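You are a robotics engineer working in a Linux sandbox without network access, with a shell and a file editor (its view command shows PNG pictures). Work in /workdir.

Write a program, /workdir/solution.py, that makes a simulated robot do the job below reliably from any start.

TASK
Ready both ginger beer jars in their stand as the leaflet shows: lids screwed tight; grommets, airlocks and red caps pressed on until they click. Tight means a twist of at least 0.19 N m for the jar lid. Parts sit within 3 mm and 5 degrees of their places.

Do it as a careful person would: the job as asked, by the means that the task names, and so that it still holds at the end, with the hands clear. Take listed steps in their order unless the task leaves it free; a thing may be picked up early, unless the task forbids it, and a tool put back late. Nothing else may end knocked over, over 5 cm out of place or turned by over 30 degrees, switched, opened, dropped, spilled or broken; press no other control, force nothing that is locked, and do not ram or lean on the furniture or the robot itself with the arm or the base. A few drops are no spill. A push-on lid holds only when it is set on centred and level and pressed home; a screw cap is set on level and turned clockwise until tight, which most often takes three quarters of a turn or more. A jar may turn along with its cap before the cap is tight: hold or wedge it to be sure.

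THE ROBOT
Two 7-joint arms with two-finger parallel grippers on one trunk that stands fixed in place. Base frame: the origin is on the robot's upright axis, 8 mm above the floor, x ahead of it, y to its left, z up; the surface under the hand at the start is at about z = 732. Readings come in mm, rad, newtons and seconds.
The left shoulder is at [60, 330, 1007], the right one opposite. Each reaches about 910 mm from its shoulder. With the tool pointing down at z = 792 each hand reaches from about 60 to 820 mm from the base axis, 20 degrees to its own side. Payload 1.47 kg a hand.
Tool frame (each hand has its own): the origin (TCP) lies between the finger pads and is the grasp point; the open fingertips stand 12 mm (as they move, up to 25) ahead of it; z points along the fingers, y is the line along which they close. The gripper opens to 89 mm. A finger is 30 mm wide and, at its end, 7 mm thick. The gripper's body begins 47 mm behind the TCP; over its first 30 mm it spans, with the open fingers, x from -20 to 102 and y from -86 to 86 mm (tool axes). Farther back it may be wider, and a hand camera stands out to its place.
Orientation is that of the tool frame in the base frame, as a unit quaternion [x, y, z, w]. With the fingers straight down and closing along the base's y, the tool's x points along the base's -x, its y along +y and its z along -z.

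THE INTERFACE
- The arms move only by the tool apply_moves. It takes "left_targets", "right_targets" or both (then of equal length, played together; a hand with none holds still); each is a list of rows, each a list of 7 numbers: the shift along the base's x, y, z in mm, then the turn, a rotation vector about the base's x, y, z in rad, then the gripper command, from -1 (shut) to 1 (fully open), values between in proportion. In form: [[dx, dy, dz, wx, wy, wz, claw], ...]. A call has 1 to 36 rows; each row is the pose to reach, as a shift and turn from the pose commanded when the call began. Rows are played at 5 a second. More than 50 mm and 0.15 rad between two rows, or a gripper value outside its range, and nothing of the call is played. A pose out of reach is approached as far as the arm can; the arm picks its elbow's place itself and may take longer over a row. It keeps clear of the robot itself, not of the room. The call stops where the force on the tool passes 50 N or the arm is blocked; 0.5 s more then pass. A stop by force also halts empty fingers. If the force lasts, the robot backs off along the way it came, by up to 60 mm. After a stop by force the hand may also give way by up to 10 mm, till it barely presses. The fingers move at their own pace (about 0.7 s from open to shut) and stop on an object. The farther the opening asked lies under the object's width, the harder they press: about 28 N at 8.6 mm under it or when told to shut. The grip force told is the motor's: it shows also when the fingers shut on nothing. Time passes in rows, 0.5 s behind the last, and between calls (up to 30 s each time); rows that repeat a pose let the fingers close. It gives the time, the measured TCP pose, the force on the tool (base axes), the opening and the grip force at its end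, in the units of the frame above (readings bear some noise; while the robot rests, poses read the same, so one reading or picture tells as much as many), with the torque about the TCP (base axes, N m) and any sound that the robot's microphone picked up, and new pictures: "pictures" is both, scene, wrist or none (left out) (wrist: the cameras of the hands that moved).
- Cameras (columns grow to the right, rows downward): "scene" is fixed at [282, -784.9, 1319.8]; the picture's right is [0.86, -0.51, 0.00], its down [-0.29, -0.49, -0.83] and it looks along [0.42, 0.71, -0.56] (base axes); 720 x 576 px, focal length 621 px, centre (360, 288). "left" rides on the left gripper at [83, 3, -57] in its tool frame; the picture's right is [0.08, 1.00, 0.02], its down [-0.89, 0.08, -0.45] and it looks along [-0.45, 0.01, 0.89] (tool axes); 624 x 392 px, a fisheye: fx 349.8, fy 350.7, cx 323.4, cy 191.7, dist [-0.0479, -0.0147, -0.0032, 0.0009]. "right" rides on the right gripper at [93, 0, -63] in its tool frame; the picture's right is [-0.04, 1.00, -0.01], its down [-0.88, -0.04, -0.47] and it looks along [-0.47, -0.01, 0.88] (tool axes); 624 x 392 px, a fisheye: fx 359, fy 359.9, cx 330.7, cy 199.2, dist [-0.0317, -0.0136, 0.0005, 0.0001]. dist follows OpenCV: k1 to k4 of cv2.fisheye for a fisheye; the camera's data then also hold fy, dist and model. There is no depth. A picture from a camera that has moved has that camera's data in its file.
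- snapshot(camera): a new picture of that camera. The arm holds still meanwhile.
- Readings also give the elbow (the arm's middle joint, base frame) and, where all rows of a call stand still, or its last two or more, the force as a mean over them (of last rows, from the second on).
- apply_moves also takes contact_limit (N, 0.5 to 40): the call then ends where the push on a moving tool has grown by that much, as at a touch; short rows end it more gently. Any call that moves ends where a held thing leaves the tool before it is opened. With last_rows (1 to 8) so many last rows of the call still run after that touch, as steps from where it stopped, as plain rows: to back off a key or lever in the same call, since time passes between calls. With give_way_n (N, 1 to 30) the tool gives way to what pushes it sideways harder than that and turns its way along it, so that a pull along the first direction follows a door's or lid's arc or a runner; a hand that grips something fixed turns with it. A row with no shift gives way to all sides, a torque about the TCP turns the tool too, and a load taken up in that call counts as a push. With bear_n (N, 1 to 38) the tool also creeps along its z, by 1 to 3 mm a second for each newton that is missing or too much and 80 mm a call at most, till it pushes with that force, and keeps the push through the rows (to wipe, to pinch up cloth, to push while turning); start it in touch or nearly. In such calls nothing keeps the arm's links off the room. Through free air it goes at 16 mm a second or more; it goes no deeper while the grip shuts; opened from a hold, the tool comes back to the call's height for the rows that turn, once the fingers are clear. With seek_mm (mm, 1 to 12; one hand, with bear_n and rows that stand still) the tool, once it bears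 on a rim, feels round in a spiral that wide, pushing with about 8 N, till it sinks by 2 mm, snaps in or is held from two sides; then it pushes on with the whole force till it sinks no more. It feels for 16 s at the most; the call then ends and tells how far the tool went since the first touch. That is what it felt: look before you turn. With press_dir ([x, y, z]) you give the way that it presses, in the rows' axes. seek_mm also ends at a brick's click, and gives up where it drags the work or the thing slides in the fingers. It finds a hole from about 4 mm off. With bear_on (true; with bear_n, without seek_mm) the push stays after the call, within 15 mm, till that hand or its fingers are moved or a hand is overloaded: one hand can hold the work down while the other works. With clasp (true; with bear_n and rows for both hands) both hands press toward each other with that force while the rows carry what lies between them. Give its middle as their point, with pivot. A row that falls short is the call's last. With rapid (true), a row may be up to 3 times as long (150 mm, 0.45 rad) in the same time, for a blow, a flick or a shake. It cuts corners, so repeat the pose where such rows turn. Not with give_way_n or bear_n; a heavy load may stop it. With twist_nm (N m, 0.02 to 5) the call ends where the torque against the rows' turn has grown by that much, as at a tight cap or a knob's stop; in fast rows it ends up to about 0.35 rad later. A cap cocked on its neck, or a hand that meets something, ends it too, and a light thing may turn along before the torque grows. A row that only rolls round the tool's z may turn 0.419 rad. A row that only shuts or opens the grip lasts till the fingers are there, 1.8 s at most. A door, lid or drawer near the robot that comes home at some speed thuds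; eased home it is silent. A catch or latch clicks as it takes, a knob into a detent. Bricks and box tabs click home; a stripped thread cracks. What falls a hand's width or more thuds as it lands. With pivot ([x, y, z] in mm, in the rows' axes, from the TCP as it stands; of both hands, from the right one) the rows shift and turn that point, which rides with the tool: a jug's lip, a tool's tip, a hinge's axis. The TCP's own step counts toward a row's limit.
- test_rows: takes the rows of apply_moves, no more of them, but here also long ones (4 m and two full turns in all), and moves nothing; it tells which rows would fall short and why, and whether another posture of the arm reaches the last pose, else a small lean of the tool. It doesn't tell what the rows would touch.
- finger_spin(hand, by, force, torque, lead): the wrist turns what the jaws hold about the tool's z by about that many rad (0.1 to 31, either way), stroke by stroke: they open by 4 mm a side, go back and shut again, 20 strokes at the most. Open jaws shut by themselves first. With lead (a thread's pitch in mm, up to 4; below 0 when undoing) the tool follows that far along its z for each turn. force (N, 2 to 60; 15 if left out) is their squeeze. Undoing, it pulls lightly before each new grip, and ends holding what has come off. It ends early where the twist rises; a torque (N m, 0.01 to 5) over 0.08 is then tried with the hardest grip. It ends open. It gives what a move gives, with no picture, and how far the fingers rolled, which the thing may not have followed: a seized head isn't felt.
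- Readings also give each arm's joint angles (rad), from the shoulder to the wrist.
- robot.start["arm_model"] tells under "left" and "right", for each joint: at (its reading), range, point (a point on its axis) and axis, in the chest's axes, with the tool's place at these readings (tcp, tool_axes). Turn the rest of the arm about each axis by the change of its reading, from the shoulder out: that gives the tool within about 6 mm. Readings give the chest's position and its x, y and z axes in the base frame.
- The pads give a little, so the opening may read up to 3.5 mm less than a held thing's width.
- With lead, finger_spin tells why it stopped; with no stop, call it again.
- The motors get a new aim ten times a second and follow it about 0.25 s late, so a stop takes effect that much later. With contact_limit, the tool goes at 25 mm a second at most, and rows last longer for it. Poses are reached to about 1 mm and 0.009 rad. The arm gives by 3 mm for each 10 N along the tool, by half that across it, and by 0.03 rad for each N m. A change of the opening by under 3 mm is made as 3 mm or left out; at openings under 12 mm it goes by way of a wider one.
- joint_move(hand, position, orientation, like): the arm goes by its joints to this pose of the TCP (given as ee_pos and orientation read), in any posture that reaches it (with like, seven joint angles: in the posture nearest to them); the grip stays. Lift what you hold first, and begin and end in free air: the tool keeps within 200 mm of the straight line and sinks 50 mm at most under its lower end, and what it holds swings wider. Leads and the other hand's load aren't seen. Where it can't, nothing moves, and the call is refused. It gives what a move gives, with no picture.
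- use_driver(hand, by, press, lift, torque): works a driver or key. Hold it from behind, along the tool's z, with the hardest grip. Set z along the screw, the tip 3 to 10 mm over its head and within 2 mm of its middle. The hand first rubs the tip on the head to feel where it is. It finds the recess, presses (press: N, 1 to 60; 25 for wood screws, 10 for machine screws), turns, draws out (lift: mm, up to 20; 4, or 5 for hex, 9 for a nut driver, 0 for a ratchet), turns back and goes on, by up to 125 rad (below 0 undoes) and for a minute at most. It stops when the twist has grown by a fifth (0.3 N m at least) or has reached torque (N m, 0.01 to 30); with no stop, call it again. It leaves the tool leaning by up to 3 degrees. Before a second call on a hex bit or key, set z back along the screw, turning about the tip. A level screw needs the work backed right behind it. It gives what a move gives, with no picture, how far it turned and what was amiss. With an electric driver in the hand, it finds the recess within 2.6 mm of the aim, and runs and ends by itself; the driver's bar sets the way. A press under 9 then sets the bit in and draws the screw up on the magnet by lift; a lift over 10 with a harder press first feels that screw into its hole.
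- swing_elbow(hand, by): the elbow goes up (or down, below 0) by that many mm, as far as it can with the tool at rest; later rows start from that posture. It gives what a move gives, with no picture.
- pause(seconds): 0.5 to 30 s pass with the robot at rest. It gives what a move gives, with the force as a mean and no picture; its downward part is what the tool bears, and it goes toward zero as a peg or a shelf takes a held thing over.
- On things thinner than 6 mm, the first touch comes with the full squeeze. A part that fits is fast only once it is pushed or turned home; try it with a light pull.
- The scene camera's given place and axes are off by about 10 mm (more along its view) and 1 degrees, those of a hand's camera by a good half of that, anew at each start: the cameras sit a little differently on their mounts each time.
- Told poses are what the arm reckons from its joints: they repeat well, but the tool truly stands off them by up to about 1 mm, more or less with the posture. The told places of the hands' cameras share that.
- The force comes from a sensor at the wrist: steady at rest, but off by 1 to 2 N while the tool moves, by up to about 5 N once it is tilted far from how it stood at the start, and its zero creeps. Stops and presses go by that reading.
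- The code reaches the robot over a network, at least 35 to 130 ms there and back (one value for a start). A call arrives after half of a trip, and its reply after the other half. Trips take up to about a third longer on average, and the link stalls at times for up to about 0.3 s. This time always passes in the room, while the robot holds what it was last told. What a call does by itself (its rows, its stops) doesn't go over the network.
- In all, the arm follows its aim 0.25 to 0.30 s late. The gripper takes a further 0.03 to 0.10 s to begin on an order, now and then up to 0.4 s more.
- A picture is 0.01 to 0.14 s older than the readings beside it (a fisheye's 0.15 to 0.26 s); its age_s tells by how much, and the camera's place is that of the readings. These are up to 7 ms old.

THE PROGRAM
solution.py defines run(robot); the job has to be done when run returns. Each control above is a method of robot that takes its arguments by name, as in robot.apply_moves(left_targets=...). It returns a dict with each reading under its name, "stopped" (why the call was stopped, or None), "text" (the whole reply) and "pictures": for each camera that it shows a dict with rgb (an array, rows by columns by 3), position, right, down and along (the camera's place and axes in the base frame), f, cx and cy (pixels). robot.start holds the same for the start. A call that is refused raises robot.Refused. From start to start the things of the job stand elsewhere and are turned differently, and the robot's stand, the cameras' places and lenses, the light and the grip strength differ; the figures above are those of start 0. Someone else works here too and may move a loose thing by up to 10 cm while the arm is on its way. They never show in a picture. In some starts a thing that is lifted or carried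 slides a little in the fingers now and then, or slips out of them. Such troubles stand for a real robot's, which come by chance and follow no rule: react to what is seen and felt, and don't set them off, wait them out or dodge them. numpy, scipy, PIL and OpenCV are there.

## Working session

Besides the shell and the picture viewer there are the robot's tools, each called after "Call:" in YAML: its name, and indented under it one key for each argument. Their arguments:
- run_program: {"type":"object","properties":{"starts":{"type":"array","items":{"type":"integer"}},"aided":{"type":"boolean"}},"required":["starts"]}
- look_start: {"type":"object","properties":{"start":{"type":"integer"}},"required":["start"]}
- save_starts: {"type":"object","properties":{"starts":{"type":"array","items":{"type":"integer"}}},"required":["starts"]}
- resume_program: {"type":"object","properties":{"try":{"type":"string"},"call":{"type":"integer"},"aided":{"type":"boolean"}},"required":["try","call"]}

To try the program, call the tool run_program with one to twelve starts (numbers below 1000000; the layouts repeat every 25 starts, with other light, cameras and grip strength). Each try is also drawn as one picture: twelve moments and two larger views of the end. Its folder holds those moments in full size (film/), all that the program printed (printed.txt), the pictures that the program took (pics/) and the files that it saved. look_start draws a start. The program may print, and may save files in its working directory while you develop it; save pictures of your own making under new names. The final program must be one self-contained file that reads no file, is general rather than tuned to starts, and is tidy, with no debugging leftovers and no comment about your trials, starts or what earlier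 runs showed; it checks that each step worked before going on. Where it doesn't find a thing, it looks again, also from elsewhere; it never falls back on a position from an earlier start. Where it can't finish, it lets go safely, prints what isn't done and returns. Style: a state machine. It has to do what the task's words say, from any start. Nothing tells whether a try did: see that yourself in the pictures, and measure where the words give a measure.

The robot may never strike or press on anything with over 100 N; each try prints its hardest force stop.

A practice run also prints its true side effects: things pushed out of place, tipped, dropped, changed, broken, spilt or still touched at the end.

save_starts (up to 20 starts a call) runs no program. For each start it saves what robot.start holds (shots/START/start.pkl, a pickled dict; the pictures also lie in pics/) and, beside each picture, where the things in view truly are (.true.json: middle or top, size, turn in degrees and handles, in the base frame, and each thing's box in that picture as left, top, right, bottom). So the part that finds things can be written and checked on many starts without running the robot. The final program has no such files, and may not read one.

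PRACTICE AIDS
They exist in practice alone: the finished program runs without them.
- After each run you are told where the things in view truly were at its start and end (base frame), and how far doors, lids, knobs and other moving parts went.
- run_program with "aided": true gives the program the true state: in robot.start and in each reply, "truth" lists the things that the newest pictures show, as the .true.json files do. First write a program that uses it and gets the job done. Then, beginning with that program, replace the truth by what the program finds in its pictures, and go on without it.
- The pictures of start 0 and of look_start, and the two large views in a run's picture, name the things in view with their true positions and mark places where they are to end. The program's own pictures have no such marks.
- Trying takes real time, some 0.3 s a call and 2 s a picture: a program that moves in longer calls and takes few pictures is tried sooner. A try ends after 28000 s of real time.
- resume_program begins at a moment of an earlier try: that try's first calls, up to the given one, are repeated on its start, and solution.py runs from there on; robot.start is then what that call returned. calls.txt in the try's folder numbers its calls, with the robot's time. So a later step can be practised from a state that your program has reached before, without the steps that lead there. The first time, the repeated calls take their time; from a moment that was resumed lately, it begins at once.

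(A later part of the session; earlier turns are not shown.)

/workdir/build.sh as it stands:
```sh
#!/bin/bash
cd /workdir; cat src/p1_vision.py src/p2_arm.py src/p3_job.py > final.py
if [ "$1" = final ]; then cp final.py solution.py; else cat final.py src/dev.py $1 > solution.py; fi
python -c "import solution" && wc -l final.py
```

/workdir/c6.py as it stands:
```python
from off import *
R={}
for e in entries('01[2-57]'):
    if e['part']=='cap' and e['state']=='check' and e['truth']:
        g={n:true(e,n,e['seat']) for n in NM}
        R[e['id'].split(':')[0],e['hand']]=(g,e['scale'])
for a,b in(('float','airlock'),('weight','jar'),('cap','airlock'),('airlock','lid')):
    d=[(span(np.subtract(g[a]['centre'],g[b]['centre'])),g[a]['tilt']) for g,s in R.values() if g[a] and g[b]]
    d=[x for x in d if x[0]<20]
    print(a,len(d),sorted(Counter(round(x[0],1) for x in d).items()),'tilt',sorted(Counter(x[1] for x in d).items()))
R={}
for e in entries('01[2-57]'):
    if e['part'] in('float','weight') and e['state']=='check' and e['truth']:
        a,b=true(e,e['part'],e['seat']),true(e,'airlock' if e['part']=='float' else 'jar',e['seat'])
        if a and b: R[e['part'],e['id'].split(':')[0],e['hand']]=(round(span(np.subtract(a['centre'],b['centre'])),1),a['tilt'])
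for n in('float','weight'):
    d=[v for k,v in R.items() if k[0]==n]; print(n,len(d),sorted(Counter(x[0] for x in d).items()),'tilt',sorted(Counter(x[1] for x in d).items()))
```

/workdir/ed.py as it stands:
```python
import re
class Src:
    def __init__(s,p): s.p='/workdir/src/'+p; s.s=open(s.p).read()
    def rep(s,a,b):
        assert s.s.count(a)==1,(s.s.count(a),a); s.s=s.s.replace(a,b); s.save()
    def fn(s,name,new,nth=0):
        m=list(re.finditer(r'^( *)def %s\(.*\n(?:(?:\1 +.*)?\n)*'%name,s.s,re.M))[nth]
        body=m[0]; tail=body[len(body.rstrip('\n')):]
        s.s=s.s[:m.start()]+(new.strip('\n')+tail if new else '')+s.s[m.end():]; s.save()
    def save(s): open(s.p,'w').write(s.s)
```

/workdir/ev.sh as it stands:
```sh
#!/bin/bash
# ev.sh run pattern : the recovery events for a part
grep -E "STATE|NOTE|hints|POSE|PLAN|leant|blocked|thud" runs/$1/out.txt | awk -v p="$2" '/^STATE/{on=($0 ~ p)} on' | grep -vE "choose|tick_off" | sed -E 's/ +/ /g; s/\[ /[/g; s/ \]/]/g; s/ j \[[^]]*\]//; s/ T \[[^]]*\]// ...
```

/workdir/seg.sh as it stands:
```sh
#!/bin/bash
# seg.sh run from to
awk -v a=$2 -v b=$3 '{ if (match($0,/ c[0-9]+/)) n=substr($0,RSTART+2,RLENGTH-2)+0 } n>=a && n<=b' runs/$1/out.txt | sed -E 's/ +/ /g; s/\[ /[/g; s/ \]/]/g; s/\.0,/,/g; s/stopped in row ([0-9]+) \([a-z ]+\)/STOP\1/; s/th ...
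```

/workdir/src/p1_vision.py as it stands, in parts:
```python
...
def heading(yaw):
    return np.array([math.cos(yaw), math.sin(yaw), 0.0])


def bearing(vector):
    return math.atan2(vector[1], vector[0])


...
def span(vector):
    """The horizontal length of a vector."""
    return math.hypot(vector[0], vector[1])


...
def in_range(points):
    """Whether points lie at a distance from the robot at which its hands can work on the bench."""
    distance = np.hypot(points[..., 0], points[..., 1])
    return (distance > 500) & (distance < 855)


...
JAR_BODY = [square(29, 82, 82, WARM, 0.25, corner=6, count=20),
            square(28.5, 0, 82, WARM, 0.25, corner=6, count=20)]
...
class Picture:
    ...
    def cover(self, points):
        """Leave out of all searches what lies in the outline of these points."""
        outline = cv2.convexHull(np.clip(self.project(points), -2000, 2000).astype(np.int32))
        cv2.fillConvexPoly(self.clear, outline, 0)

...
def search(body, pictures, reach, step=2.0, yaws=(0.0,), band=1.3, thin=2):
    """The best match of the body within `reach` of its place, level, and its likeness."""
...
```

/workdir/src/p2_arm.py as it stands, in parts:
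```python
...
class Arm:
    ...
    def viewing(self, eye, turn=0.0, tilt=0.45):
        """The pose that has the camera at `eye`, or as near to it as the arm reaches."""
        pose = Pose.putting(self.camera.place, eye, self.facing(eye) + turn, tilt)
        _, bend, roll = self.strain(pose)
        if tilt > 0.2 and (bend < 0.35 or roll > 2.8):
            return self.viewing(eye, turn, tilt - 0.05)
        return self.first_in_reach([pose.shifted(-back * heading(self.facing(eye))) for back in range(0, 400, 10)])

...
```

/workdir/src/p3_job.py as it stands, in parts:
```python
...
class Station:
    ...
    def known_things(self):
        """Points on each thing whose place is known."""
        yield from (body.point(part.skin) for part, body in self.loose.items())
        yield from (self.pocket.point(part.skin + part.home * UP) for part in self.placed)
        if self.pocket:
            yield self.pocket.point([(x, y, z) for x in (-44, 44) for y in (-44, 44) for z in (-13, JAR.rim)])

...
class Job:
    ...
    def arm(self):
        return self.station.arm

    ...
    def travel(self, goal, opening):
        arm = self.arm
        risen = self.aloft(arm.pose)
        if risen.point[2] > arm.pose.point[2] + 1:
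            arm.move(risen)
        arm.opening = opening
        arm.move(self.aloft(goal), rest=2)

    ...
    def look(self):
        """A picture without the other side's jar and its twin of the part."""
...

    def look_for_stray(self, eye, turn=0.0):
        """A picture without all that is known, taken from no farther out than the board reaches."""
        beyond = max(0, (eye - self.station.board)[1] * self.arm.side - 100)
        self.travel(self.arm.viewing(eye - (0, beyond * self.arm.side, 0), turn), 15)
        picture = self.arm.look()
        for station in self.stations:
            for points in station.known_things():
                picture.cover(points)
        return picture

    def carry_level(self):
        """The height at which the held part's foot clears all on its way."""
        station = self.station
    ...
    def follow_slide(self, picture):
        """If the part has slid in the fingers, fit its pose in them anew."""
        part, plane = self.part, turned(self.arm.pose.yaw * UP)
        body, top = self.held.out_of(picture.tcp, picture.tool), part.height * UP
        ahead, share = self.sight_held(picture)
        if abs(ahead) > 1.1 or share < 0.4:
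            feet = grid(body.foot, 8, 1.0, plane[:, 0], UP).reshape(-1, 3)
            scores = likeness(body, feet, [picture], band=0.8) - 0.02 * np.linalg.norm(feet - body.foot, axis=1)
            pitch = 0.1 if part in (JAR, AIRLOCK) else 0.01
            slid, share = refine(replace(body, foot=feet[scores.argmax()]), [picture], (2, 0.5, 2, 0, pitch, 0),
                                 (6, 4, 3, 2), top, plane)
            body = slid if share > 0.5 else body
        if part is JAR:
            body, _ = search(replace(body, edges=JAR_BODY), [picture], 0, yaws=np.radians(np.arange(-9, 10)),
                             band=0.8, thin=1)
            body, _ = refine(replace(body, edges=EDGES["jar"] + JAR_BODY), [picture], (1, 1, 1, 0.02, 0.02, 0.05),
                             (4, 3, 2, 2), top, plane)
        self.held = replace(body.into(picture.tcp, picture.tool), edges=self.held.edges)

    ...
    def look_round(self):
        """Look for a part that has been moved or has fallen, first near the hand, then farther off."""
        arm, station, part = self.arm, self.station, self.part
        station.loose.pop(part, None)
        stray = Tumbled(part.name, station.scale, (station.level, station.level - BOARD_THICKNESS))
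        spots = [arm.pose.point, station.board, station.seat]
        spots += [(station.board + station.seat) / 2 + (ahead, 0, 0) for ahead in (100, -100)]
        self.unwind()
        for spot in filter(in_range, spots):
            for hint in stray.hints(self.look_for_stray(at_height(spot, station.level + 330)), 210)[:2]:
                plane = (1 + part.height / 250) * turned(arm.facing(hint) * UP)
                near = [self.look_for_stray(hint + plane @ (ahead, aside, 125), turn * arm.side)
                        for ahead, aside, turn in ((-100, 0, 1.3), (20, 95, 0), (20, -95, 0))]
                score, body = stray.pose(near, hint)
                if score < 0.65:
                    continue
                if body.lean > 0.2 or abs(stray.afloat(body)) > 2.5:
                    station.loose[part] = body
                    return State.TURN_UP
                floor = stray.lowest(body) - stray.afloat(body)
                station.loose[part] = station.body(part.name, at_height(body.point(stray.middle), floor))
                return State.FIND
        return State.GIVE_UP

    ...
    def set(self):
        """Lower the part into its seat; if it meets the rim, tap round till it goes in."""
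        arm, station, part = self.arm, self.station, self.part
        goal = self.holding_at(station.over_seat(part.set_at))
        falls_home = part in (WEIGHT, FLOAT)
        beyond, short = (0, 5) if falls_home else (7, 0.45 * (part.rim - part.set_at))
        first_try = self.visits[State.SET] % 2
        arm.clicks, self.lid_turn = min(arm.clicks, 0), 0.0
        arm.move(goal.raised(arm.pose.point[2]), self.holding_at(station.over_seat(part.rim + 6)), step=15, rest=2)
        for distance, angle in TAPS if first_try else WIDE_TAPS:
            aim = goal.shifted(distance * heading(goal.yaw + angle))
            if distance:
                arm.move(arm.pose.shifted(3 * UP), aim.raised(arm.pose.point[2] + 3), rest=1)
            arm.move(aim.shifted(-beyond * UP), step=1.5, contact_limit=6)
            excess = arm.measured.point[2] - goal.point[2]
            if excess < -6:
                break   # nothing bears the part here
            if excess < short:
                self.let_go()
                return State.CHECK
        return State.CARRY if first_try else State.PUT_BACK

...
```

```bash
cd /workdir && for p in jar lid grommet airlock cap; do echo -n "$p: "; grep -h "SETZ $p" runs/01[3458]*/out.txt runs/024*/out.txt | awk '{print $3}' | sort -n | awk '{a[NR]=$1} END{for(i=1;i<=4;i++) printf "%s ",a[i]; printf "... %s ... ",a[int(NR/2)]; for(i=NR-8;i<=NR;i++) printf "%s ",a[i]; print NR}'; done; grep "CAL" runs/024_start115/out.txt; ./seg.sh 024_start110 318 332 | cut -c1-150 | grep -v "search"
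```

```text
jar: -3.3 -2.7 -2.6 -2.5 ... -0.1 ... 0.5 0.6 0.6 0.6 0.8 0.9 1.1 1.1 1.1 91
lid: -101.7 -0.7 -0.7 -0.5 ... 0.6 ... 1.6 1.7 1.7 1.7 1.8 1.9 1.9 2.0 2.0 81
grommet: -112.0 -1.2 -0.8 -0.6 ... 0.1 ... 0.6 0.6 0.6 0.7 0.7 0.9 1.2 2.0 2.1 81
airlock: -1.6 -1.6 -1.4 -1.4 ... 0.0 ... 0.5 0.6 0.6 0.6 0.6 0.6 0.7 0.9 0.9 84
cap: -156.2 -0.7 -0.6 -0.6 ... 0.2 ... 0.8 0.9 1.0 1.0 1.1 1.4 1.7 1.8 3.2 78
CAL share 0.87 z 744.9 s 0.976 [-2.3 -0.6 -2.4] [553.0, 232.0, 753.0] y73 t0 [745.0, 761.0]
CAL share 0.87 z 746.5 s 0.974 [0.5 1.4 1.8] [616.0, -189.0, 753.0] y-5 t0 [745.0, 761.0]
 c318 l 2 [539.4 299.7 780.3] F [-0.2 0.5 0.2] w 34.5 0.0 
STATE left grommet find c318 t498
 c319 l 4 [539.5 299.9 903.3] F [0. 0.2 0.1] w 34.5 0.1 
 c320 l 13 [461.7 298.1 903.4] F [0.2 0.4 0.1] w 88.5 0.0 
 pic 44 c321 [540, 297, 754.0] y-89 t0 [747, 761.0]
 refine grommet 1.00 [540.6 296.6 746.6] yaw 0.0 lean 0.0 err [0.6 -0.4] 
STATE left grommet grasp c321 t503
 c322 l 13 [538.7 294.1 903.3] F [-0.3 0.4 0.2] w 35.2 0.1 
 c323 l 7 [538.8 293.7 811.9] F [0.1 0.4 0.] w 35.2 0.0 
 pic 45 c324 [540, 297, 754.0] y-89 t0 [747, 761.0]
 refine grommet 1.00 [540.7 297. 746.6] yaw 0.0 lean 0.0 err [0.7 -0.] 
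 c325 l 10 [539.3 294.4 782.] F [-0.1 0.3 0.1] w 35.2 0.1 
 c326 l 2 [539.2 294.3 782.] F [0.1 0.4 0.4] w 19.2 0.5 STOP2: the held thing left the tool
 c327 l 2 [538.9 294.3 782.3] F [-0.2 0.7 0.4] w 18.5 4.0 STOP2: the held thing left the tool
 c328 l 2 [538.8 294.4 782.2] F [-0.1 0.6 0.3] w 18.5 3.7 
STATE left grommet lift c328 t519
 pic 46 c329 [540, 297, 755.0] y-98 t0 [748, 762.0]
 refine grommet 1.00 [540.9 297.2 746.6] yaw 0.0 lean 0.0 err [0.9 0.2] 
 c330 l 7 [538.6 294.3 908.3] F [0. 0.6 -0.1] w 18.5 3.8 
STATE left grommet carry c330 t521
 c331 l 16 [612.1 155.7 908.9] F [-0.2 0.4 0.3] w 18.5 3.4 
 pic 47 c332 [615, 154, 881.0] y-175 t0 [874, 889.0]
 refine grommet 0.94 [615.2 154.2 873.2] yaw -76.4 lean 0.2 err [0.2 0.2] 
HELD left grommet err [-0.1 0.3 -0.8] tt 0
 refine lid 0.97 [663.3 139. 843.] yaw -0.0 lean 0.0 err [0.3 -0.] 
STATE left grommet set c332 t525
```

```bash
cd /workdir && python - <<'E'
from ed import *
j=Src('p3_job.py')
j.rep('''            body, _ = search(replace(body, edges=JAR_BODY), [picture], 0, yaws=np.radians(np.arange(-9, 10)),
                             band=0.8, thin=1)
''','')
j.rep("(7, 0.45 * (part.rim - part.set_at))","(7, 0.38 * (part.rim - part.set_at))")
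j.fn('look_for_stray','''
    def look_for_stray(self, eye, turn=0.0):
        """A picture without all that is known, taken from no farther out than the boards reach."""
        beyond = max(0, (eye - self.station.board)[1] * self.arm.side - 100)
        eye = eye - (0, beyond * self.arm.side, 0)
        self.travel(self.arm.viewing(eye - max(0, span(eye) - 840) * heading(bearing(eye)), turn), 15)
        picture = self.arm.look()
        for station in self.stations:
            for points in station.known_things():
                picture.cover(points)
        return picture
''')
j.rep('''        spots += [(station.board + station.seat) / 2 + (ahead, 0, 0) for ahead in (100, -100)]
''','''        across = station.board - station.seat
        spots += [station.seat + share * across + ahead * heading(bearing(across) - arm.side * math.pi / 2)
                  for share in (0.5, -0.5, 1.5) for ahead in (100, -100)]
''')
v=Src('p1_vision.py')
v.rep("(distance < 855)","(distance < 915)")
E
./build.sh
```

```text
1603 final.py
```

Call:
run_program:
  starts: [120,121,122,123,124,103,125,126,127,128,130,131]
  aided: true

```text
start 120: the program ran to its end; ended at 843 s after 553 calls; force stops 0; side effects: none; picture: runs/025_start120/film.png
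truly, at the start (base frame, mm): jar stand middle [702.0, -144.0, 755.0], turned -114.0 degrees; starter jar middle [794.0, -4.0, 799.0], turned -156.0 degrees; glass weight middle [667.0, 21.0, 757.0], turned 115.0 degrees; airlock float middle [721.0, 98.0, 761.0], turned -159.0 degrees; starter jar middle [726.0, -363.0, 799.0], turned -126.0 degrees; glass weight middle [651.0, -337.0, 757.0], turned 118.0 degrees; airlock float middle [635.0, -409.0, 761.0], turned 161.0 degrees; jar lid middle [592.0, 37.0, 754.0], turned -33.0 degrees; grommet middle [619.0, 101.0, 754.0], turned -156.0 degrees; airlock middle [801.0, 118.0, 779.0], turned -28.0 degrees; dust cap middle [716.0, 186.0, 753.0], turned 98.0 degrees; jar lid middle [577.0, -309.0, 754.0], turned 7.0 degrees; grommet middle [534.0, -407.0, 754.0], turned -108.0 degrees; airlock middle [691.0, -431.0, 779.0], turned -86.0 degrees; dust cap middle [615.0, -496.0, 753.0], turned 43.0 degrees; parts board middle [704.0, 93.0, 748.0], turned -99.0 degrees
truly, at the end (base frame, mm): jar stand middle [701.0, -144.0, 755.0], turned -114.0 degrees; starter jar middle [721.0, -99.0, 803.0], turned 154.0 degrees; starter jar middle [681.0, -188.0, 803.0], turned -116.0 degrees; glass weight middle [681.0, -187.0, 838.0], turned 134.0 degrees; jar lid middle [721.0, -99.0, 850.0], turned -157.0 degrees; airlock middle [721.0, -99.0, 885.0], turned -44.0 degrees; dust cap middle [721.0, -99.0, 915.0], turned 77.0 degrees; jar lid middle [681.0, -188.0, 850.0], turned -97.0 degrees; grommet middle [681.0, -188.0, 859.0], turned -146.0 degrees; airlock middle [681.0, -188.0, 885.0], turned -64.0 degrees; dust cap middle [681.0, -188.0, 914.0], turned 73.0 degrees; parts board middle [627.0, -394.0, 748.0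], turned -105.0 degrees
left jar: ready
right jar: ready

start 121: the program ran to its end; ended at 830 s after 552 calls; force stops 0; side effects: none; picture: runs/025_start121/film.png
truly, at the start (base frame, mm): jar stand middle [705.0, 67.0, 761.0], turned -86.0 degrees; starter jar middle [734.0, 263.0, 807.0], turned 145.0 degrees; glass weight middle [641.0, 284.0, 763.0], turned 29.0 degrees; airlock float middle [646.0, 328.0, 767.0], turned 96.0 degrees; starter jar middle [759.0, -98.0, 807.0], turned -142.0 degrees; glass weight middle [694.0, -119.0, 763.0], turned -57.0 degrees; airlock float middle [701.0, -175.0, 767.0], turned -51.0 degrees; jar lid middle [579.0, 277.0, 760.0], turned -96.0 degrees; grommet middle [553.0, 336.0, 759.0], turned -77.0 degrees; airlock middle [727.0, 350.0, 786.0], turned 174.0 degrees; dust cap middle [650.0, 422.0, 758.0], turned 160.0 degrees; jar lid middle [576.0, -133.0, 760.0], turned 85.0 degrees; grommet middle [599.0, -194.0, 759.0], turned -135.0 degrees; airlock middle [802.0, -220.0, 786.0], turned 36.0 degrees; dust cap middle [720.0, -248.0, 758.0], turned 13.0 degrees; parts board middle [653.0, 342.0, 753.0], turned -89.0 degrees
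truly, at the end (base frame, mm): jar stand middle [705.0, 67.0, 761.0], turned -86.0 degrees; starter jar middle [701.0, 119.0, 811.0], turned 92.0 degrees; glass weight middle [701.0, 117.0, 849.0], turned 14.0 degrees; airlock float middle [702.0, 118.0, 913.0], turned 82.0 degrees; starter jar middle [709.0, 15.0, 811.0], turned -177.0 degrees; glass weight middle [710.0, 15.0, 849.0], turned -39.0 degrees; airlock float middle [709.0, 13.0, 913.0], turned -34.0 degrees; jar lid middle [701.0, 119.0, 861.0], turned 56.0 degrees; grommet middle [701.0, 119.0, 871.0], turned -130.0 degrees; airlock middle [701.0, 119.0, 899.0], turned 153.0 degrees; dust cap middle [701.0, 119.0, 930.0], turned 133.0 degrees; jar lid middle [709.0, 15.0, 861.0], turned -103.0 degrees; grommet middle [709.0, 15.0, 871.0], turned -83.0 degrees; airlock middle [709.0, 15.0, 899.0], turned 57.0 degrees; dust cap middle [709.0, 15.0, 930.0], turned 39.0 degrees; parts board middle [653.0, 342.0, 753.0], turned -89.0 degrees
left jar: ready
right jar: ready

start 122: the program ran to its end; ended at 1003 s after 628 calls; force stops 0; side effects: none; picture: runs/025_start122/film.png
truly, at the start (base frame, mm): jar stand middle [715.0, 86.0, 760.0], turned -57.0 degrees; starter jar middle [725.0, 302.0, 802.0], turned 21.0 degrees; glass weight middle [620.0, 282.0, 761.0], turned -99.0 degrees; airlock float middle [651.0, 332.0, 765.0], turned 65.0 degrees; starter jar middle [786.0, -91.0, 802.0], turned -152.0 degrees; glass weight middle [699.0, -136.0, 761.0], turned -57.0 degrees; airlock float middle [715.0, -207.0, 765.0], turned 137.0 degrees; jar lid middle [543.0, 281.0, 759.0], turned 53.0 degrees; grommet middle [567.0, 327.0, 758.0], turned -45.0 degrees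; airlock middle [709.0, 385.0, 783.0], turned -122.0 degrees; dust cap middle [655.0, 414.0, 757.0], turned 137.0 degrees; jar lid middle [600.0, -131.0, 759.0], turned 126.0 degrees; grommet middle [624.0, -232.0, 758.0], turned 8.0 degrees; airlock middle [781.0, -192.0, 783.0], turned 163.0 degrees; dust cap middle [758.0, -247.0, 757.0], turned 179.0 degrees; parts board middle [632.0, 334.0, 753.0], turned -83.0 degrees
truly, at the end (base frame, mm): jar stand middle [714.0, 85.0, 760.0], turned -57.0 degrees; starter jar middle [688.0, 126.0, 806.0], turned 31.0 degrees; starter jar middle [740.0, 45.0, 806.0], turned -149.0 degrees; jar lid middle [688.0, 126.0, 852.0], turned 91.0 degrees; airlock middle [688.0, 126.0, 887.0], turned -144.0 degrees; dust cap middle [688.0, 126.0, 915.0], turned 111.0 degrees; jar lid middle [740.0, 45.0, 852.0], turned -156.0 degrees; airlock middle [740.0, 45.0, 887.0], turned -179.0 degrees; dust cap middle [740.0, 45.0, 915.0], turned -160.0 degrees; parts board middle [632.0, 334.0, 753.0], turned -83.0 degrees; parts board middle [712.0, -184.0, 753.0], turned -79.0 degrees
the jar slipped out of the left hand
left jar: ready
right jar: ready

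start 123: the program ran to its end; ended at 908 s after 584 calls; force stops 0; side effects: none; picture: runs/025_start123/film.png
truly, at the start (base frame, mm): jar stand middle [641.0, -178.0, 755.0], turned -144.0 degrees; starter jar middle [764.0, 9.0, 797.0], turned -106.0 degrees; glass weight middle [701.0, -3.0, 756.0], turned -79.0 degrees; airlock float middle [694.0, 60.0, 760.0], turned -13.0 degrees; starter jar middle [656.0, -346.0, 797.0], turned -79.0 degrees; glass weight middle [565.0, -357.0, 756.0], turned -10.0 degrees; airlock float middle [593.0, -415.0, 760.0], turned 23.0 degrees; jar lid middle [627.0, 36.0, 754.0], turned -94.0 degrees; grommet middle [634.0, 114.0, 753.0], turned -162.0 degrees; airlock middle [773.0, 87.0, 778.0], turned -163.0 degrees; dust cap middle [732.0, 131.0, 752.0], turned 3.0 degrees; jar lid middle [493.0, -351.0, 754.0], turned -16.0 degrees; grommet middle [497.0, -410.0, 753.0], turned -13.0 degrees; airlock middle [643.0, -447.0, 778.0], turned -42.0 degrees; dust cap middle [604.0, -485.0, 752.0], turned -3.0 degrees; parts board middle [584.0, -428.0, 748.0], turned -95.0 degrees
truly, at the end (base frame, mm): jar stand middle [641.0, -178.0, 755.0], turned -145.0 degrees; starter jar middle [680.0, -150.0, 801.0], turned -146.0 degrees; airlock float middle [679.0, -150.0, 895.0], turned -28.0 degrees; starter jar middle [601.0, -206.0, 801.0], turned -56.0 degrees; airlock float middle [600.0, -205.0, 895.0], turned 46.0 degrees; jar lid middle [680.0, -150.0, 847.0], turned -23.0 degrees; grommet middle [680.0, -150.0, 856.0], turned 166.0 degrees; airlock middle [680.0, -150.0, 882.0], turned 178.0 degrees; dust cap middle [680.0, -150.0, 911.0], turned -18.0 degrees; jar lid middle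 [601.0, -206.0, 847.0], turned 101.0 degrees; grommet middle [601.0, -206.0, 856.0], turned 59.0 degrees; airlock middle [601.0, -206.0, 882.0], turned -18.0 degrees; dust cap middle [601.0, -206.0, 911.0], turned 25.0 degrees; parts board middle [584.0, -428.0, 748.0], turned -95.0 degrees
left jar: ready
right jar: ready

start 124: the program ran to its end; ended at 837 s after 543 calls; force stops 0; side effects: none; picture: runs/025_start124/film.png
truly, at the start (base frame, mm): jar stand middle [708.0, 8.0, 766.0], turned -79.0 degrees; starter jar middle [738.0, 168.0, 810.0], turned -28.0 degrees; glass weight middle [665.0, 170.0, 768.0], turned -116.0 degrees; airlock float middle [677.0, 279.0, 772.0], turned -76.0 degrees; starter jar middle [787.0, -199.0, 810.0], turned 162.0 degrees; glass weight middle [703.0, -207.0, 768.0], turned -12.0 degrees; airlock float middle [694.0, -277.0, 772.0], turned -29.0 degrees; jar lid middle [586.0, 202.0, 765.0], turned -152.0 degrees; grommet middle [604.0, 312.0, 765.0], turned -2.0 degrees; airlock middle [759.0, 240.0, 790.0], turned 174.0 degrees; dust cap middle [731.0, 319.0, 764.0], turned -136.0 degrees; jar lid middle [591.0, -210.0, 765.0], turned -2.0 degrees; grommet middle [605.0, -263.0, 765.0], turned -126.0 degrees; airlock middle [792.0, -303.0, 790.0], turned -101.0 degrees; dust cap middle [726.0, -352.0, 764.0], turned -28.0 degrees; parts board middle [698.0, -262.0, 759.0], turned -86.0 degrees
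truly, at the end (base frame, mm): jar stand middle [708.0, 8.0, 766.0], turned -79.0 degrees; starter jar middle [697.0, 57.0, 814.0], turned -79.0 degrees; starter jar middle [717.0, -40.0, 814.0], turned -169.0 degrees; glass weight middle [717.0, -39.0, 850.0], turned 11.0 degrees; airlock float middle [717.0, -40.0, 910.0], turned -10.0 degrees; jar lid middle [697.0, 57.0, 862.0], turned 66.0 degrees; grommet middle [697.0, 57.0, 871.0], turned 11.0 degrees; airlock middle [697.0, 57.0, 897.0], turned 158.0 degrees; dust cap middle [697.0, 57.0, 926.0], turned -163.0 degrees; jar lid middle [717.0, -40.0, 862.0], turned -90.0 degrees; grommet middle [717.0, -40.0, 871.0], turned -53.0 degrees; airlock middle [717.0, -40.0, 897.0], turned -80.0 degrees; dust cap middle [717.0, -40.0, 926.0], turned -2.0 degrees; parts board middle [689.0, 253.0, 759.0], turned -102.0 degrees; parts board middle [698.0, -262.0, 759.0], turned -86.0 degrees
left jar: ready
right jar: ready

start 103: the program ran to its end; ended at 887 s after 582 calls; force stops 0; side effects: none; picture: runs/025_start103/film.png
truly, at the start (base frame, mm): jar stand middle [750.0, -123.0, 748.0], turned -110.0 degrees; starter jar middle [798.0, 64.0, 792.0], turned 97.0 degrees; glass weight middle [689.0, 33.0, 750.0], turned -145.0 degrees; airlock float middle [725.0, 141.0, 754.0], turned 65.0 degrees; starter jar middle [704.0, -315.0, 792.0], turned 35.0 degrees; glass weight middle [619.0, -298.0, 750.0], turned 130.0 degrees; airlock float middle [640.0, -350.0, 754.0], turned 63.0 degrees; jar lid middle [635.0, 56.0, 747.0], turned -106.0 degrees; grommet middle [642.0, 118.0, 747.0], turned -161.0 degrees; airlock middle [791.0, 148.0, 772.0], turned -154.0 degrees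; dust cap middle [743.0, 212.0, 746.0], turned 158.0 degrees; jar lid middle [554.0, -268.0, 747.0], turned -167.0 degrees; grommet middle [525.0, -368.0, 747.0], turned -149.0 degrees; airlock middle [702.0, -378.0, 772.0], turned -57.0 degrees; dust cap middle [637.0, -409.0, 746.0], turned -61.0 degrees; parts board middle [628.0, -356.0, 741.0], turned -100.0 degrees
truly, at the end (base frame, mm): jar stand middle [750.0, -123.0, 748.0], turned -110.0 degrees; starter jar middle [767.0, -76.0, 796.0], turned 69.0 degrees; glass weight middle [767.0, -75.0, 833.0], turned -157.0 degrees; starter jar middle [733.0, -170.0, 796.0], turned 68.0 degrees; glass weight middle [732.0, -168.0, 833.0], turned 138.0 degrees; jar lid middle [767.0, -76.0, 844.0], turned 24.0 degrees; grommet middle [767.0, -76.0, 853.0], turned 180.0 degrees; airlock middle [767.0, -76.0, 880.0], turned -169.0 degrees; dust cap middle [767.0, -76.0, 909.0], turned 138.0 degrees; jar lid middle [733.0, -170.0, 844.0], turned -32.0 degrees; grommet middle [733.0, -170.0, 854.0], turned -152.0 degrees; airlock middle [733.0, -170.0, 880.0], turned -39.0 degrees; dust cap middle [733.0, -170.0, 909.0], turned -37.0 degrees; parts board middle [628.0, -356.0, 741.0], turned -100.0 degrees
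left jar: ready
right jar: ready

start 125: the program ran to its end; ended at 913 s after 556 calls; force stops 0; side effects: none; picture: runs/025_start125/film.png
truly, at the start (base frame, mm): jar stand middle [655.0, -149.0, 750.0], turned -128.0 degrees; starter jar middle [805.0, 20.0, 794.0], turned -14.0 degrees; glass weight middle [739.0, 27.0, 752.0], turned 129.0 degrees; airlock float middle [723.0, 80.0, 756.0], turned 165.0 degrees; starter jar middle [684.0, -360.0, 794.0], turned 63.0 degrees; glass weight middle [614.0, -321.0, 752.0], turned -72.0 degrees; airlock float middle [604.0, -400.0, 756.0], turned -65.0 degrees; jar lid middle [619.0, 14.0, 749.0], turned -66.0 degrees; grommet middle [635.0, 119.0, 749.0], turned 131.0 degrees; airlock middle [805.0, 156.0, 774.0], turned -41.0 degrees; dust cap middle [719.0, 158.0, 748.0], turned -160.0 degrees; jar lid middle [514.0, -280.0, 749.0], turned 158.0 degrees; grommet middle [483.0, -384.0, 749.0], turned 2.0 degrees; airlock middle [652.0, -440.0, 774.0], turned 130.0 degrees; dust cap middle [570.0, -459.0, 748.0], turned -70.0 degrees; parts board middle [590.0, -387.0, 743.0], turned -102.0 degrees
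truly, at the end (base frame, mm): jar stand middle [655.0, -149.0, 750.0], turned -128.0 degrees; starter jar middle [686.0, -109.0, 798.0], turned -39.0 degrees; starter jar middle [624.0, -188.0, 798.0], turned 50.0 degrees; airlock float middle [625.0, -187.0, 896.0], turned -44.0 degrees; jar lid middle [686.0, -109.0, 847.0], turned 173.0 degrees; grommet middle [686.0, -109.0, 856.0], turned -177.0 degrees; airlock middle [686.0, -109.0, 882.0], turned -52.0 degrees; dust cap middle [686.0, -109.0, 912.0], turned -165.0 degrees; jar lid middle [624.0, -188.0, 847.0], turned 49.0 degrees; grommet middle [624.0, -188.0, 856.0], turned 33.0 degrees; airlock middle [624.0, -188.0, 882.0], turned 151.0 degrees; dust cap middle [624.0, -188.0, 912.0], turned -34.0 degrees; parts board middle [590.0, -387.0, 743.0], turned -102.0 degrees
the cap slipped out of the left hand
left jar: ready
right jar: ready

start 126: the program ran to its end; ended at 826 s after 519 calls; force stops 0; side effects: none; picture: runs/025_start126/film.png
truly, at the start (base frame, mm): jar stand middle [624.0, -137.0, 765.0], turned -97.0 degrees; starter jar middle [776.0, 55.0, 810.0], turned 45.0 degrees; glass weight middle [686.0, 40.0, 767.0], turned -176.0 degrees; airlock float middle [718.0, 136.0, 771.0], turned 85.0 degrees; starter jar middle [682.0, -343.0, 810.0], turned -8.0 degrees; glass weight middle [585.0, -319.0, 767.0], turned 126.0 degrees; airlock float middle [598.0, -375.0, 771.0], turned 71.0 degrees; jar lid middle [607.0, 107.0, 764.0], turned -67.0 degrees; grommet middle [657.0, 145.0, 763.0], turned 32.0 degrees; airlock middle [827.0, 110.0, 790.0], turned 73.0 degrees; dust cap middle [762.0, 208.0, 762.0], turned -162.0 degrees; jar lid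 middle [518.0, -345.0, 764.0], turned 82.0 degrees; grommet middle [522.0, -418.0, 763.0], turned 98.0 degrees; airlock middle [679.0, -416.0, 790.0], turned -145.0 degrees; dust cap middle [591.0, -464.0, 762.0], turned 62.0 degrees; parts board middle [602.0, -397.0, 757.0], turned -96.0 degrees
truly, at the end (base frame, mm): jar stand middle [624.0, -137.0, 765.0], turned -97.0 degrees; starter jar middle [631.0, -86.0, 814.0], turned -8.0 degrees; glass weight middle [631.0, -85.0, 852.0], turned 179.0 degrees; airlock float middle [631.0, -86.0, 915.0], turned 65.0 degrees; starter jar middle [618.0, -188.0, 814.0], turned -9.0 degrees; airlock float middle [618.0, -188.0, 915.0], turned 94.0 degrees; jar lid middle [631.0, -86.0, 864.0], turned 161.0 degrees; grommet middle [631.0, -86.0, 873.0], turned 31.0 degrees; airlock middle [631.0, -86.0, 901.0], turned 54.0 degrees; dust cap middle [631.0, -86.0, 931.0], turned 172.0 degrees; jar lid middle [618.0, -188.0, 864.0], turned -22.0 degrees; grommet middle [618.0, -188.0, 873.0], turned 171.0 degrees; airlock middle [618.0, -188.0, 901.0], turned -123.0 degrees; dust cap middle [618.0, -188.0, 931.0], turned 90.0 degrees; parts board middle [602.0, -397.0, 757.0], turned -96.0 degrees
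left jar: ready
right jar: ready

start 127: the program ran to its end; ended at 894 s after 558 calls; force stops 0; side effects: none; picture: runs/025_start127/film.png
truly, at the start (base frame, mm): jar stand middle [687.0, -1.0, 764.0], turned -91.0 degrees; starter jar middle [797.0, 184.0, 808.0], turned -77.0 degrees; glass weight middle [697.0, 171.0, 766.0], turned 55.0 degrees; airlock float middle [714.0, 221.0, 770.0], turned -15.0 degrees; starter jar middle [757.0, -193.0, 808.0], turned 85.0 degrees; glass weight middle [651.0, -191.0, 766.0], turned 81.0 degrees; airlock float middle [694.0, -232.0, 770.0], turned 63.0 degrees; jar lid middle [640.0, 166.0, 763.0], turned -121.0 degrees; grommet middle [608.0, 213.0, 763.0], turned 143.0 degrees; airlock middle [773.0, 286.0, 788.0], turned -161.0 degrees; dust cap middle [685.0, 301.0, 762.0], turned -123.0 degrees; jar lid middle [558.0, -193.0, 763.0], turned -158.0 degrees; grommet middle [612.0, -257.0, 763.0], turned -89.0 degrees; airlock middle [784.0, -266.0, 788.0], turned 124.0 degrees; dust cap middle [706.0, -312.0, 762.0], turned 112.0 degrees; parts board middle [702.0, 237.0, 757.0], turned -82.0 degrees
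truly, at the end (base frame, mm): jar stand middle [687.0, -1.0, 764.0], turned -91.0 degrees; starter jar middle [688.0, 48.0, 812.0], turned -93.0 degrees; starter jar middle [686.0, -51.0, 812.0], turned 87.0 degrees; glass weight middle [685.0, -50.0, 848.0], turned 90.0 degrees; jar lid middle [688.0, 48.0, 860.0], turned -6.0 degrees; grommet middle [688.0, 48.0, 869.0], turned 83.0 degrees; airlock middle [688.0, 48.0, 896.0], turned 178.0 degrees; dust cap middle [688.0, 48.0, 925.0], turned -145.0 degrees; jar lid middle [686.0, -51.0, 860.0], turned -37.0 degrees; grommet middle [686.0, -51.0, 869.0], turned -88.0 degrees; airlock middle [686.0, -51.0, 896.0], turned 142.0 degrees; dust cap middle [686.0, -51.0, 925.0], turned 130.0 degrees; parts board middle [676.0, -255.0, 757.0], turned -83.0 degrees; parts board middle [702.0, 237.0, 757.0], turned -82.0 degrees
left jar: ready
right jar: ready

start 128: the program ran to its end; ended at 901 s after 560 calls; force stops 0; side effects: none; picture: runs/025_start128/film.png
truly, at the start (base frame, mm): jar stand middle [750.0, -123.0, 748.0], turned -110.0 degrees; starter jar middle [798.0, 64.0, 792.0], turned 97.0 degrees; glass weight middle [689.0, 33.0, 750.0], turned -145.0 degrees; airlock float middle [725.0, 141.0, 754.0], turned 65.0 degrees; starter jar middle [704.0, -315.0, 792.0], turned 35.0 degrees; glass weight middle [619.0, -298.0, 750.0], turned 130.0 degrees; airlock float middle [640.0, -350.0, 754.0], turned 63.0 degrees; jar lid middle [635.0, 56.0, 747.0], turned -106.0 degrees; grommet middle [642.0, 118.0, 747.0], turned -161.0 degrees; airlock middle [791.0, 148.0, 772.0], turned -154.0 degrees; dust cap middle [743.0, 212.0, 746.0], turned 158.0 degrees;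 jar lid middle [554.0, -268.0, 747.0], turned -167.0 degrees; grommet middle [525.0, -368.0, 747.0], turned -149.0 degrees; airlock middle [702.0, -378.0, 772.0], turned -57.0 degrees; dust cap middle [637.0, -409.0, 746.0], turned -61.0 degrees; parts board middle [628.0, -356.0, 741.0], turned -100.0 degrees
truly, at the end (base frame, mm): jar stand middle [750.0, -123.0, 748.0], turned -110.0 degrees; starter jar middle [767.0, -76.0, 796.0], turned 68.0 degrees; glass weight middle [768.0, -77.0, 833.0], turned -155.0 degrees; airlock float middle [766.0, -75.0, 893.0], turned 57.0 degrees; starter jar middle [733.0, -170.0, 796.0], turned 68.0 degrees; glass weight middle [733.0, -171.0, 833.0], turned 143.0 degrees; airlock float middle [733.0, -169.0, 893.0], turned 77.0 degrees; jar lid middle [767.0, -76.0, 844.0], turned 26.0 degrees; grommet middle [767.0, -76.0, 853.0], turned -167.0 degrees; airlock middle [767.0, -76.0, 880.0], turned -169.0 degrees; dust cap middle [767.0, -76.0, 909.0], turned 139.0 degrees; jar lid middle [733.0, -170.0, 844.0], turned -34.0 degrees; grommet middle [733.0, -170.0, 853.0], turned -152.0 degrees; airlock middle [733.0, -170.0, 880.0], turned -39.0 degrees; dust cap middle [733.0, -170.0, 909.0], turned -40.0 degrees; parts board middle [628.0, -356.0, 741.0], turned -100.0 degrees
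left jar: ready
right jar: ready

start 130: the program ran to its end; ended at 850 s after 560 calls; force stops 0; side effects: none; picture: runs/025_start130/film.png
truly, at the start (base frame, mm): jar stand middle [686.0, -51.0, 754.0], turned -89.0 degrees; starter jar middle [793.0, 137.0, 797.0], turned -83.0 degrees; glass weight middle [709.0, 144.0, 756.0], turned 32.0 degrees; airlock float middle [690.0, 190.0, 760.0], turned -157.0 degrees; starter jar middle [787.0, -257.0, 797.0], turned 130.0 degrees; glass weight middle [702.0, -209.0, 756.0], turned -117.0 degrees; airlock float middle [694.0, -297.0, 760.0], turned -108.0 degrees; jar lid middle [598.0, 131.0, 753.0], turned -16.0 degrees; grommet middle [580.0, 210.0, 753.0], turned 179.0 degrees; airlock middle [763.0, 224.0, 777.0], turned 3.0 degrees; dust cap middle [702.0, 275.0, 751.0], turned 69.0 degrees; jar lid middle [637.0, -227.0, 753.0], turned 133.0 degrees; grommet middle [607.0, -277.0, 753.0], turned 150.0 degrees; airlock middle [790.0, -348.0, 777.0], turned -103.0 degrees; dust cap middle [721.0, -375.0, 751.0], turned -100.0 degrees; parts board middle [687.0, 200.0, 747.0], turned -78.0 degrees
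truly, at the end (base frame, mm): jar stand middle [686.0, -52.0, 754.0], turned -89.0 degrees; starter jar middle [685.0, -4.0, 800.0], turned -90.0 degrees; glass weight middle [685.0, -4.0, 836.0], turned 21.0 degrees; airlock float middle [684.0, -4.0, 894.0], turned -175.0 degrees; starter jar middle [687.0, -100.0, 800.0], turned 179.0 degrees; glass weight middle [686.0, -101.0, 836.0], turned -108.0 degrees; airlock float middle [686.0, -98.0, 894.0], turned -90.0 degrees; jar lid middle [685.0, -4.0, 847.0], turned 84.0 degrees; grommet middle [685.0, -4.0, 856.0], turned 168.0 degrees; airlock middle [685.0, -4.0, 881.0], turned -16.0 degrees; dust cap middle [685.0, -4.0, 910.0], turned 46.0 degrees; jar lid middle [687.0, -100.0, 847.0], turned -108.0 degrees; grommet middle [687.0, -100.0, 856.0], turned 165.0 degrees; airlock middle [687.0, -100.0, 881.0], turned -81.0 degrees; dust cap middle [687.0, -100.0, 910.0], turned -77.0 degrees; parts board middle [701.0, -292.0, 747.0], turned -96.0 degrees
left jar: ready
right jar: ready

start 131: the program ran to its end; ended at 812 s after 547 calls; force stops 0; side effects: none; picture: runs/025_start131/film.png
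truly, at the start (base frame, mm): jar stand middle [671.0, -14.0, 751.0], turned -86.0 degrees; starter jar middle [768.0, 212.0, 795.0], turned -137.0 degrees; glass weight middle [698.0, 203.0, 753.0], turned 173.0 degrees; airlock float middle [685.0, 252.0, 757.0], turned -80.0 degrees; starter jar middle [777.0, -212.0, 795.0], turned 110.0 degrees; glass weight middle [666.0, -205.0, 753.0], turned -107.0 degrees; airlock float middle [702.0, -284.0, 757.0], turned 92.0 degrees; jar lid middle [615.0, 172.0, 750.0], turned 13.0 degrees; grommet middle [605.0, 277.0, 749.0], turned -149.0 degrees; airlock middle [755.0, 300.0, 775.0], turned -131.0 degrees; dust cap middle [682.0, 351.0, 748.0], turned 102.0 degrees; jar lid middle [586.0, -189.0, 750.0], turned 9.0 degrees; grommet middle [600.0, -257.0, 749.0], turned -178.0 degrees; airlock middle [799.0, -277.0, 775.0], turned -178.0 degrees; dust cap middle [708.0, -354.0, 748.0], turned -110.0 degrees; parts board middle [689.0, -262.0, 743.0], turned -86.0 degrees
truly, at the end (base frame, mm): jar stand middle [671.0, -14.0, 751.0], turned -86.0 degrees; starter jar middle [668.0, 36.0, 799.0], turned -178.0 degrees; glass weight middle [668.0, 38.0, 836.0], turned 160.0 degrees; starter jar middle [674.0, -65.0, 799.0], turned 92.0 degrees; glass weight middle [674.0, -64.0, 836.0], turned -102.0 degrees; airlock float middle [674.0, -64.0, 898.0], turned 110.0 degrees; jar lid middle [668.0, 36.0, 848.0], turned 164.0 degrees; grommet middle [668.0, 36.0, 858.0], turned -117.0 degrees; airlock middle [668.0, 36.0, 885.0], turned -156.0 degrees; dust cap middle [668.0, 36.0, 915.0], turned 75.0 degrees; jar lid middle [674.0, -65.0, 848.0], turned 179.0 degrees; grommet middle [674.0, -65.0, 858.0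], turned -91.0 degrees; airlock middle [674.0, -65.0, 885.0], turned -160.0 degrees; dust cap middle [674.0, -65.0, 915.0], turned -85.0 degrees; parts board middle [689.0, -262.0, 743.0], turned -86.0 degrees; parts board middle [698.0, 253.0, 743.0], turned -79.0 degrees
left jar: ready
right jar: ready
```

```bash
cd /workdir; python rep.py 025 | sed -E "s/\['c[0-9] survey[^]]*\]//" | cut -c1-420; ./ev.sh 025_start122 "left jar"; python c6.py '02[45]' 2>&1 | tail -6 | cut -c1-300
```

```text
== 025_start103
   l grommet c325 find gras find look find gras lift carr set chec pres tick set [16]
   j6min 0.0 elbow 1092.0  h c579 t880
== 025_start120
   l jar c52  set [4] err [ 0.2 -0.5 -1.6] SLIDE [-0.8 -1.6 -0.6] lean 1.0 new err [ 0.5 0.3 -1.5] tt 0
   l weight c70  set [4] err [-1. -0.2 -2.2] SLIDE [ 2.5 0. -1.1] lean 0.1 new err [ 0.6 -1.3 -0.2] tt 0
   r lid c108 find gras find look find gras lift carr set chec scre tick set [4] c220 choose right hand out of reach, approached as far as the arm can: row 1
   l grommet c317  set [8] err [-1.2 -0.1 -2.4] tt 0
   j6min 0.2 elbow 1099.0  h c550 t838
== 025_start121
   l jar c51  set [4] err [ 0.7 -1.2 0.9] SLIDE [ 0.1 -1.2 1.6] lean 0.7 new err [ 1.2 -0.7 -0.6] tt 0
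   r weight c89  set [4] err [0.9 0.1 2.8] SLIDE [ 1.2 -0.1 1.3] lean 0.2 new err [2.2 0.8 1.7] tt 0
   r lid c107  set [10]
   l lid c217  set [4] err [ 1.9 -1.4 0.6] tt 0
   l airlock c418  set [4] err [ 2.1 -1. 0.8] tt 1
   j6min 0.3 elbow 1121.0  h c550 t826
== 025_start122
   l jar c52 find gras lift look find gras lift carr set chec tick set [4] c61 lift LEFT5
   l grommet c356 find gras find look find gras lift carr set chec pres tick set [4]
   r grommet c411 find gras lift carr set carr set chec pres tick set [14, 6] err [ 2. 1.3 -1.4] SLIDE [-0.8 0.1 -2.7] lean 0.9 new err [0.7 0.4 1. ] tt 15
   j6min 0.2 elbow 1102.0   c626 t1000
== 025_start123
   l grommet c335 find gras find look find gras lift carr set chec pres tick set [6]
   j6min 0.2 elbow 1110.0  h c581 t902
== 025_start124
   r grommet c332  set [12]
   l cap c503  set [12] err [ 0.6 -0.1 -2.2] SLIDE [ 0.2 0.1 -2.2] lean 0.1 new err [ 0.3 -0. -0. ] tt 1 c538 press , pop
   j6min 0.4 elbow 1136.0  h c541 t833
== 025_start125
   r jar c32  set [4] err [ 0.3 -0.3 2.4] SLIDE [-1.5 0.1 3.6] lean 0.6 new err [-0.2 -0.4 -1.5] tt 1
   l weight c70 find gras find look find gras lift carr set chec tick set [4]
   l cap c506 find gras lift carr look find gras lift carr set chec pres tick set [4] c516 carry heard: thud | LEFT10
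   j6min 0.2 elbow 1085.0  h c554 t907
== 025_start126
   r grommet c323  set [4] c330 grasp LEFT2
   j6min 0.3 elbow 1115.0  h c517 t822
== 025_start127
   j6min 0.3 elbow 1146.0  h c556 t890
== 025_start128
   j6min -0.1 elbow 1087.0  h c557 t895
== 025_start130
   l jar c52  set [4] err [-1.5 -2. -0.5] tt 1
   j6min 0.3 elbow 1132.0  h c558 t846
== 025_start131
   j6min 0.3 elbow 1136.0  h c544 t808
S find c52 t95
S grasp c54 t98
S lift c59 t106
S look_round c61 t107
 hints [722.9 305.5 784.9] [734.9 322.3 773.8]
POSE jar 0.88 lean 0 afloat -0.9 true 0 err [-0.4 0.5 0.2]
S find c69 t132
S grasp c71 t136
S lift c76 t144
S carry c78 t145
S set c80 t148
S check c84 t159
float 50 [(0.0, 11), (1.0, 18), (1.4, 11), (2.0, 6), (2.2, 2), (2.8, 1), (3.2, 1)] tilt [(0, 50)]
weight 51 [(0.0, 4), (1.0, 20), (1.4, 21), (2.0, 4), (2.2, 2)] tilt [(0, 51)]
cap 50 [(0.0, 29), (1.0, 19), (1.4, 2)] tilt [(0, 50)]
airlock 49 [(0.0, 49)] tilt [(0, 49)]
float 51 [(0.0, 10), (1.0, 16), (1.4, 12), (2.0, 6), (2.2, 4), (3.2, 1), (3.6, 1), (101.8, 1)] tilt [(0, 50), (114, 1)]
weight 57 [(0.0, 4), (1.0, 25), (1.4, 20), (2.0, 7), (2.2, 1)] tilt [(0, 57)]
```

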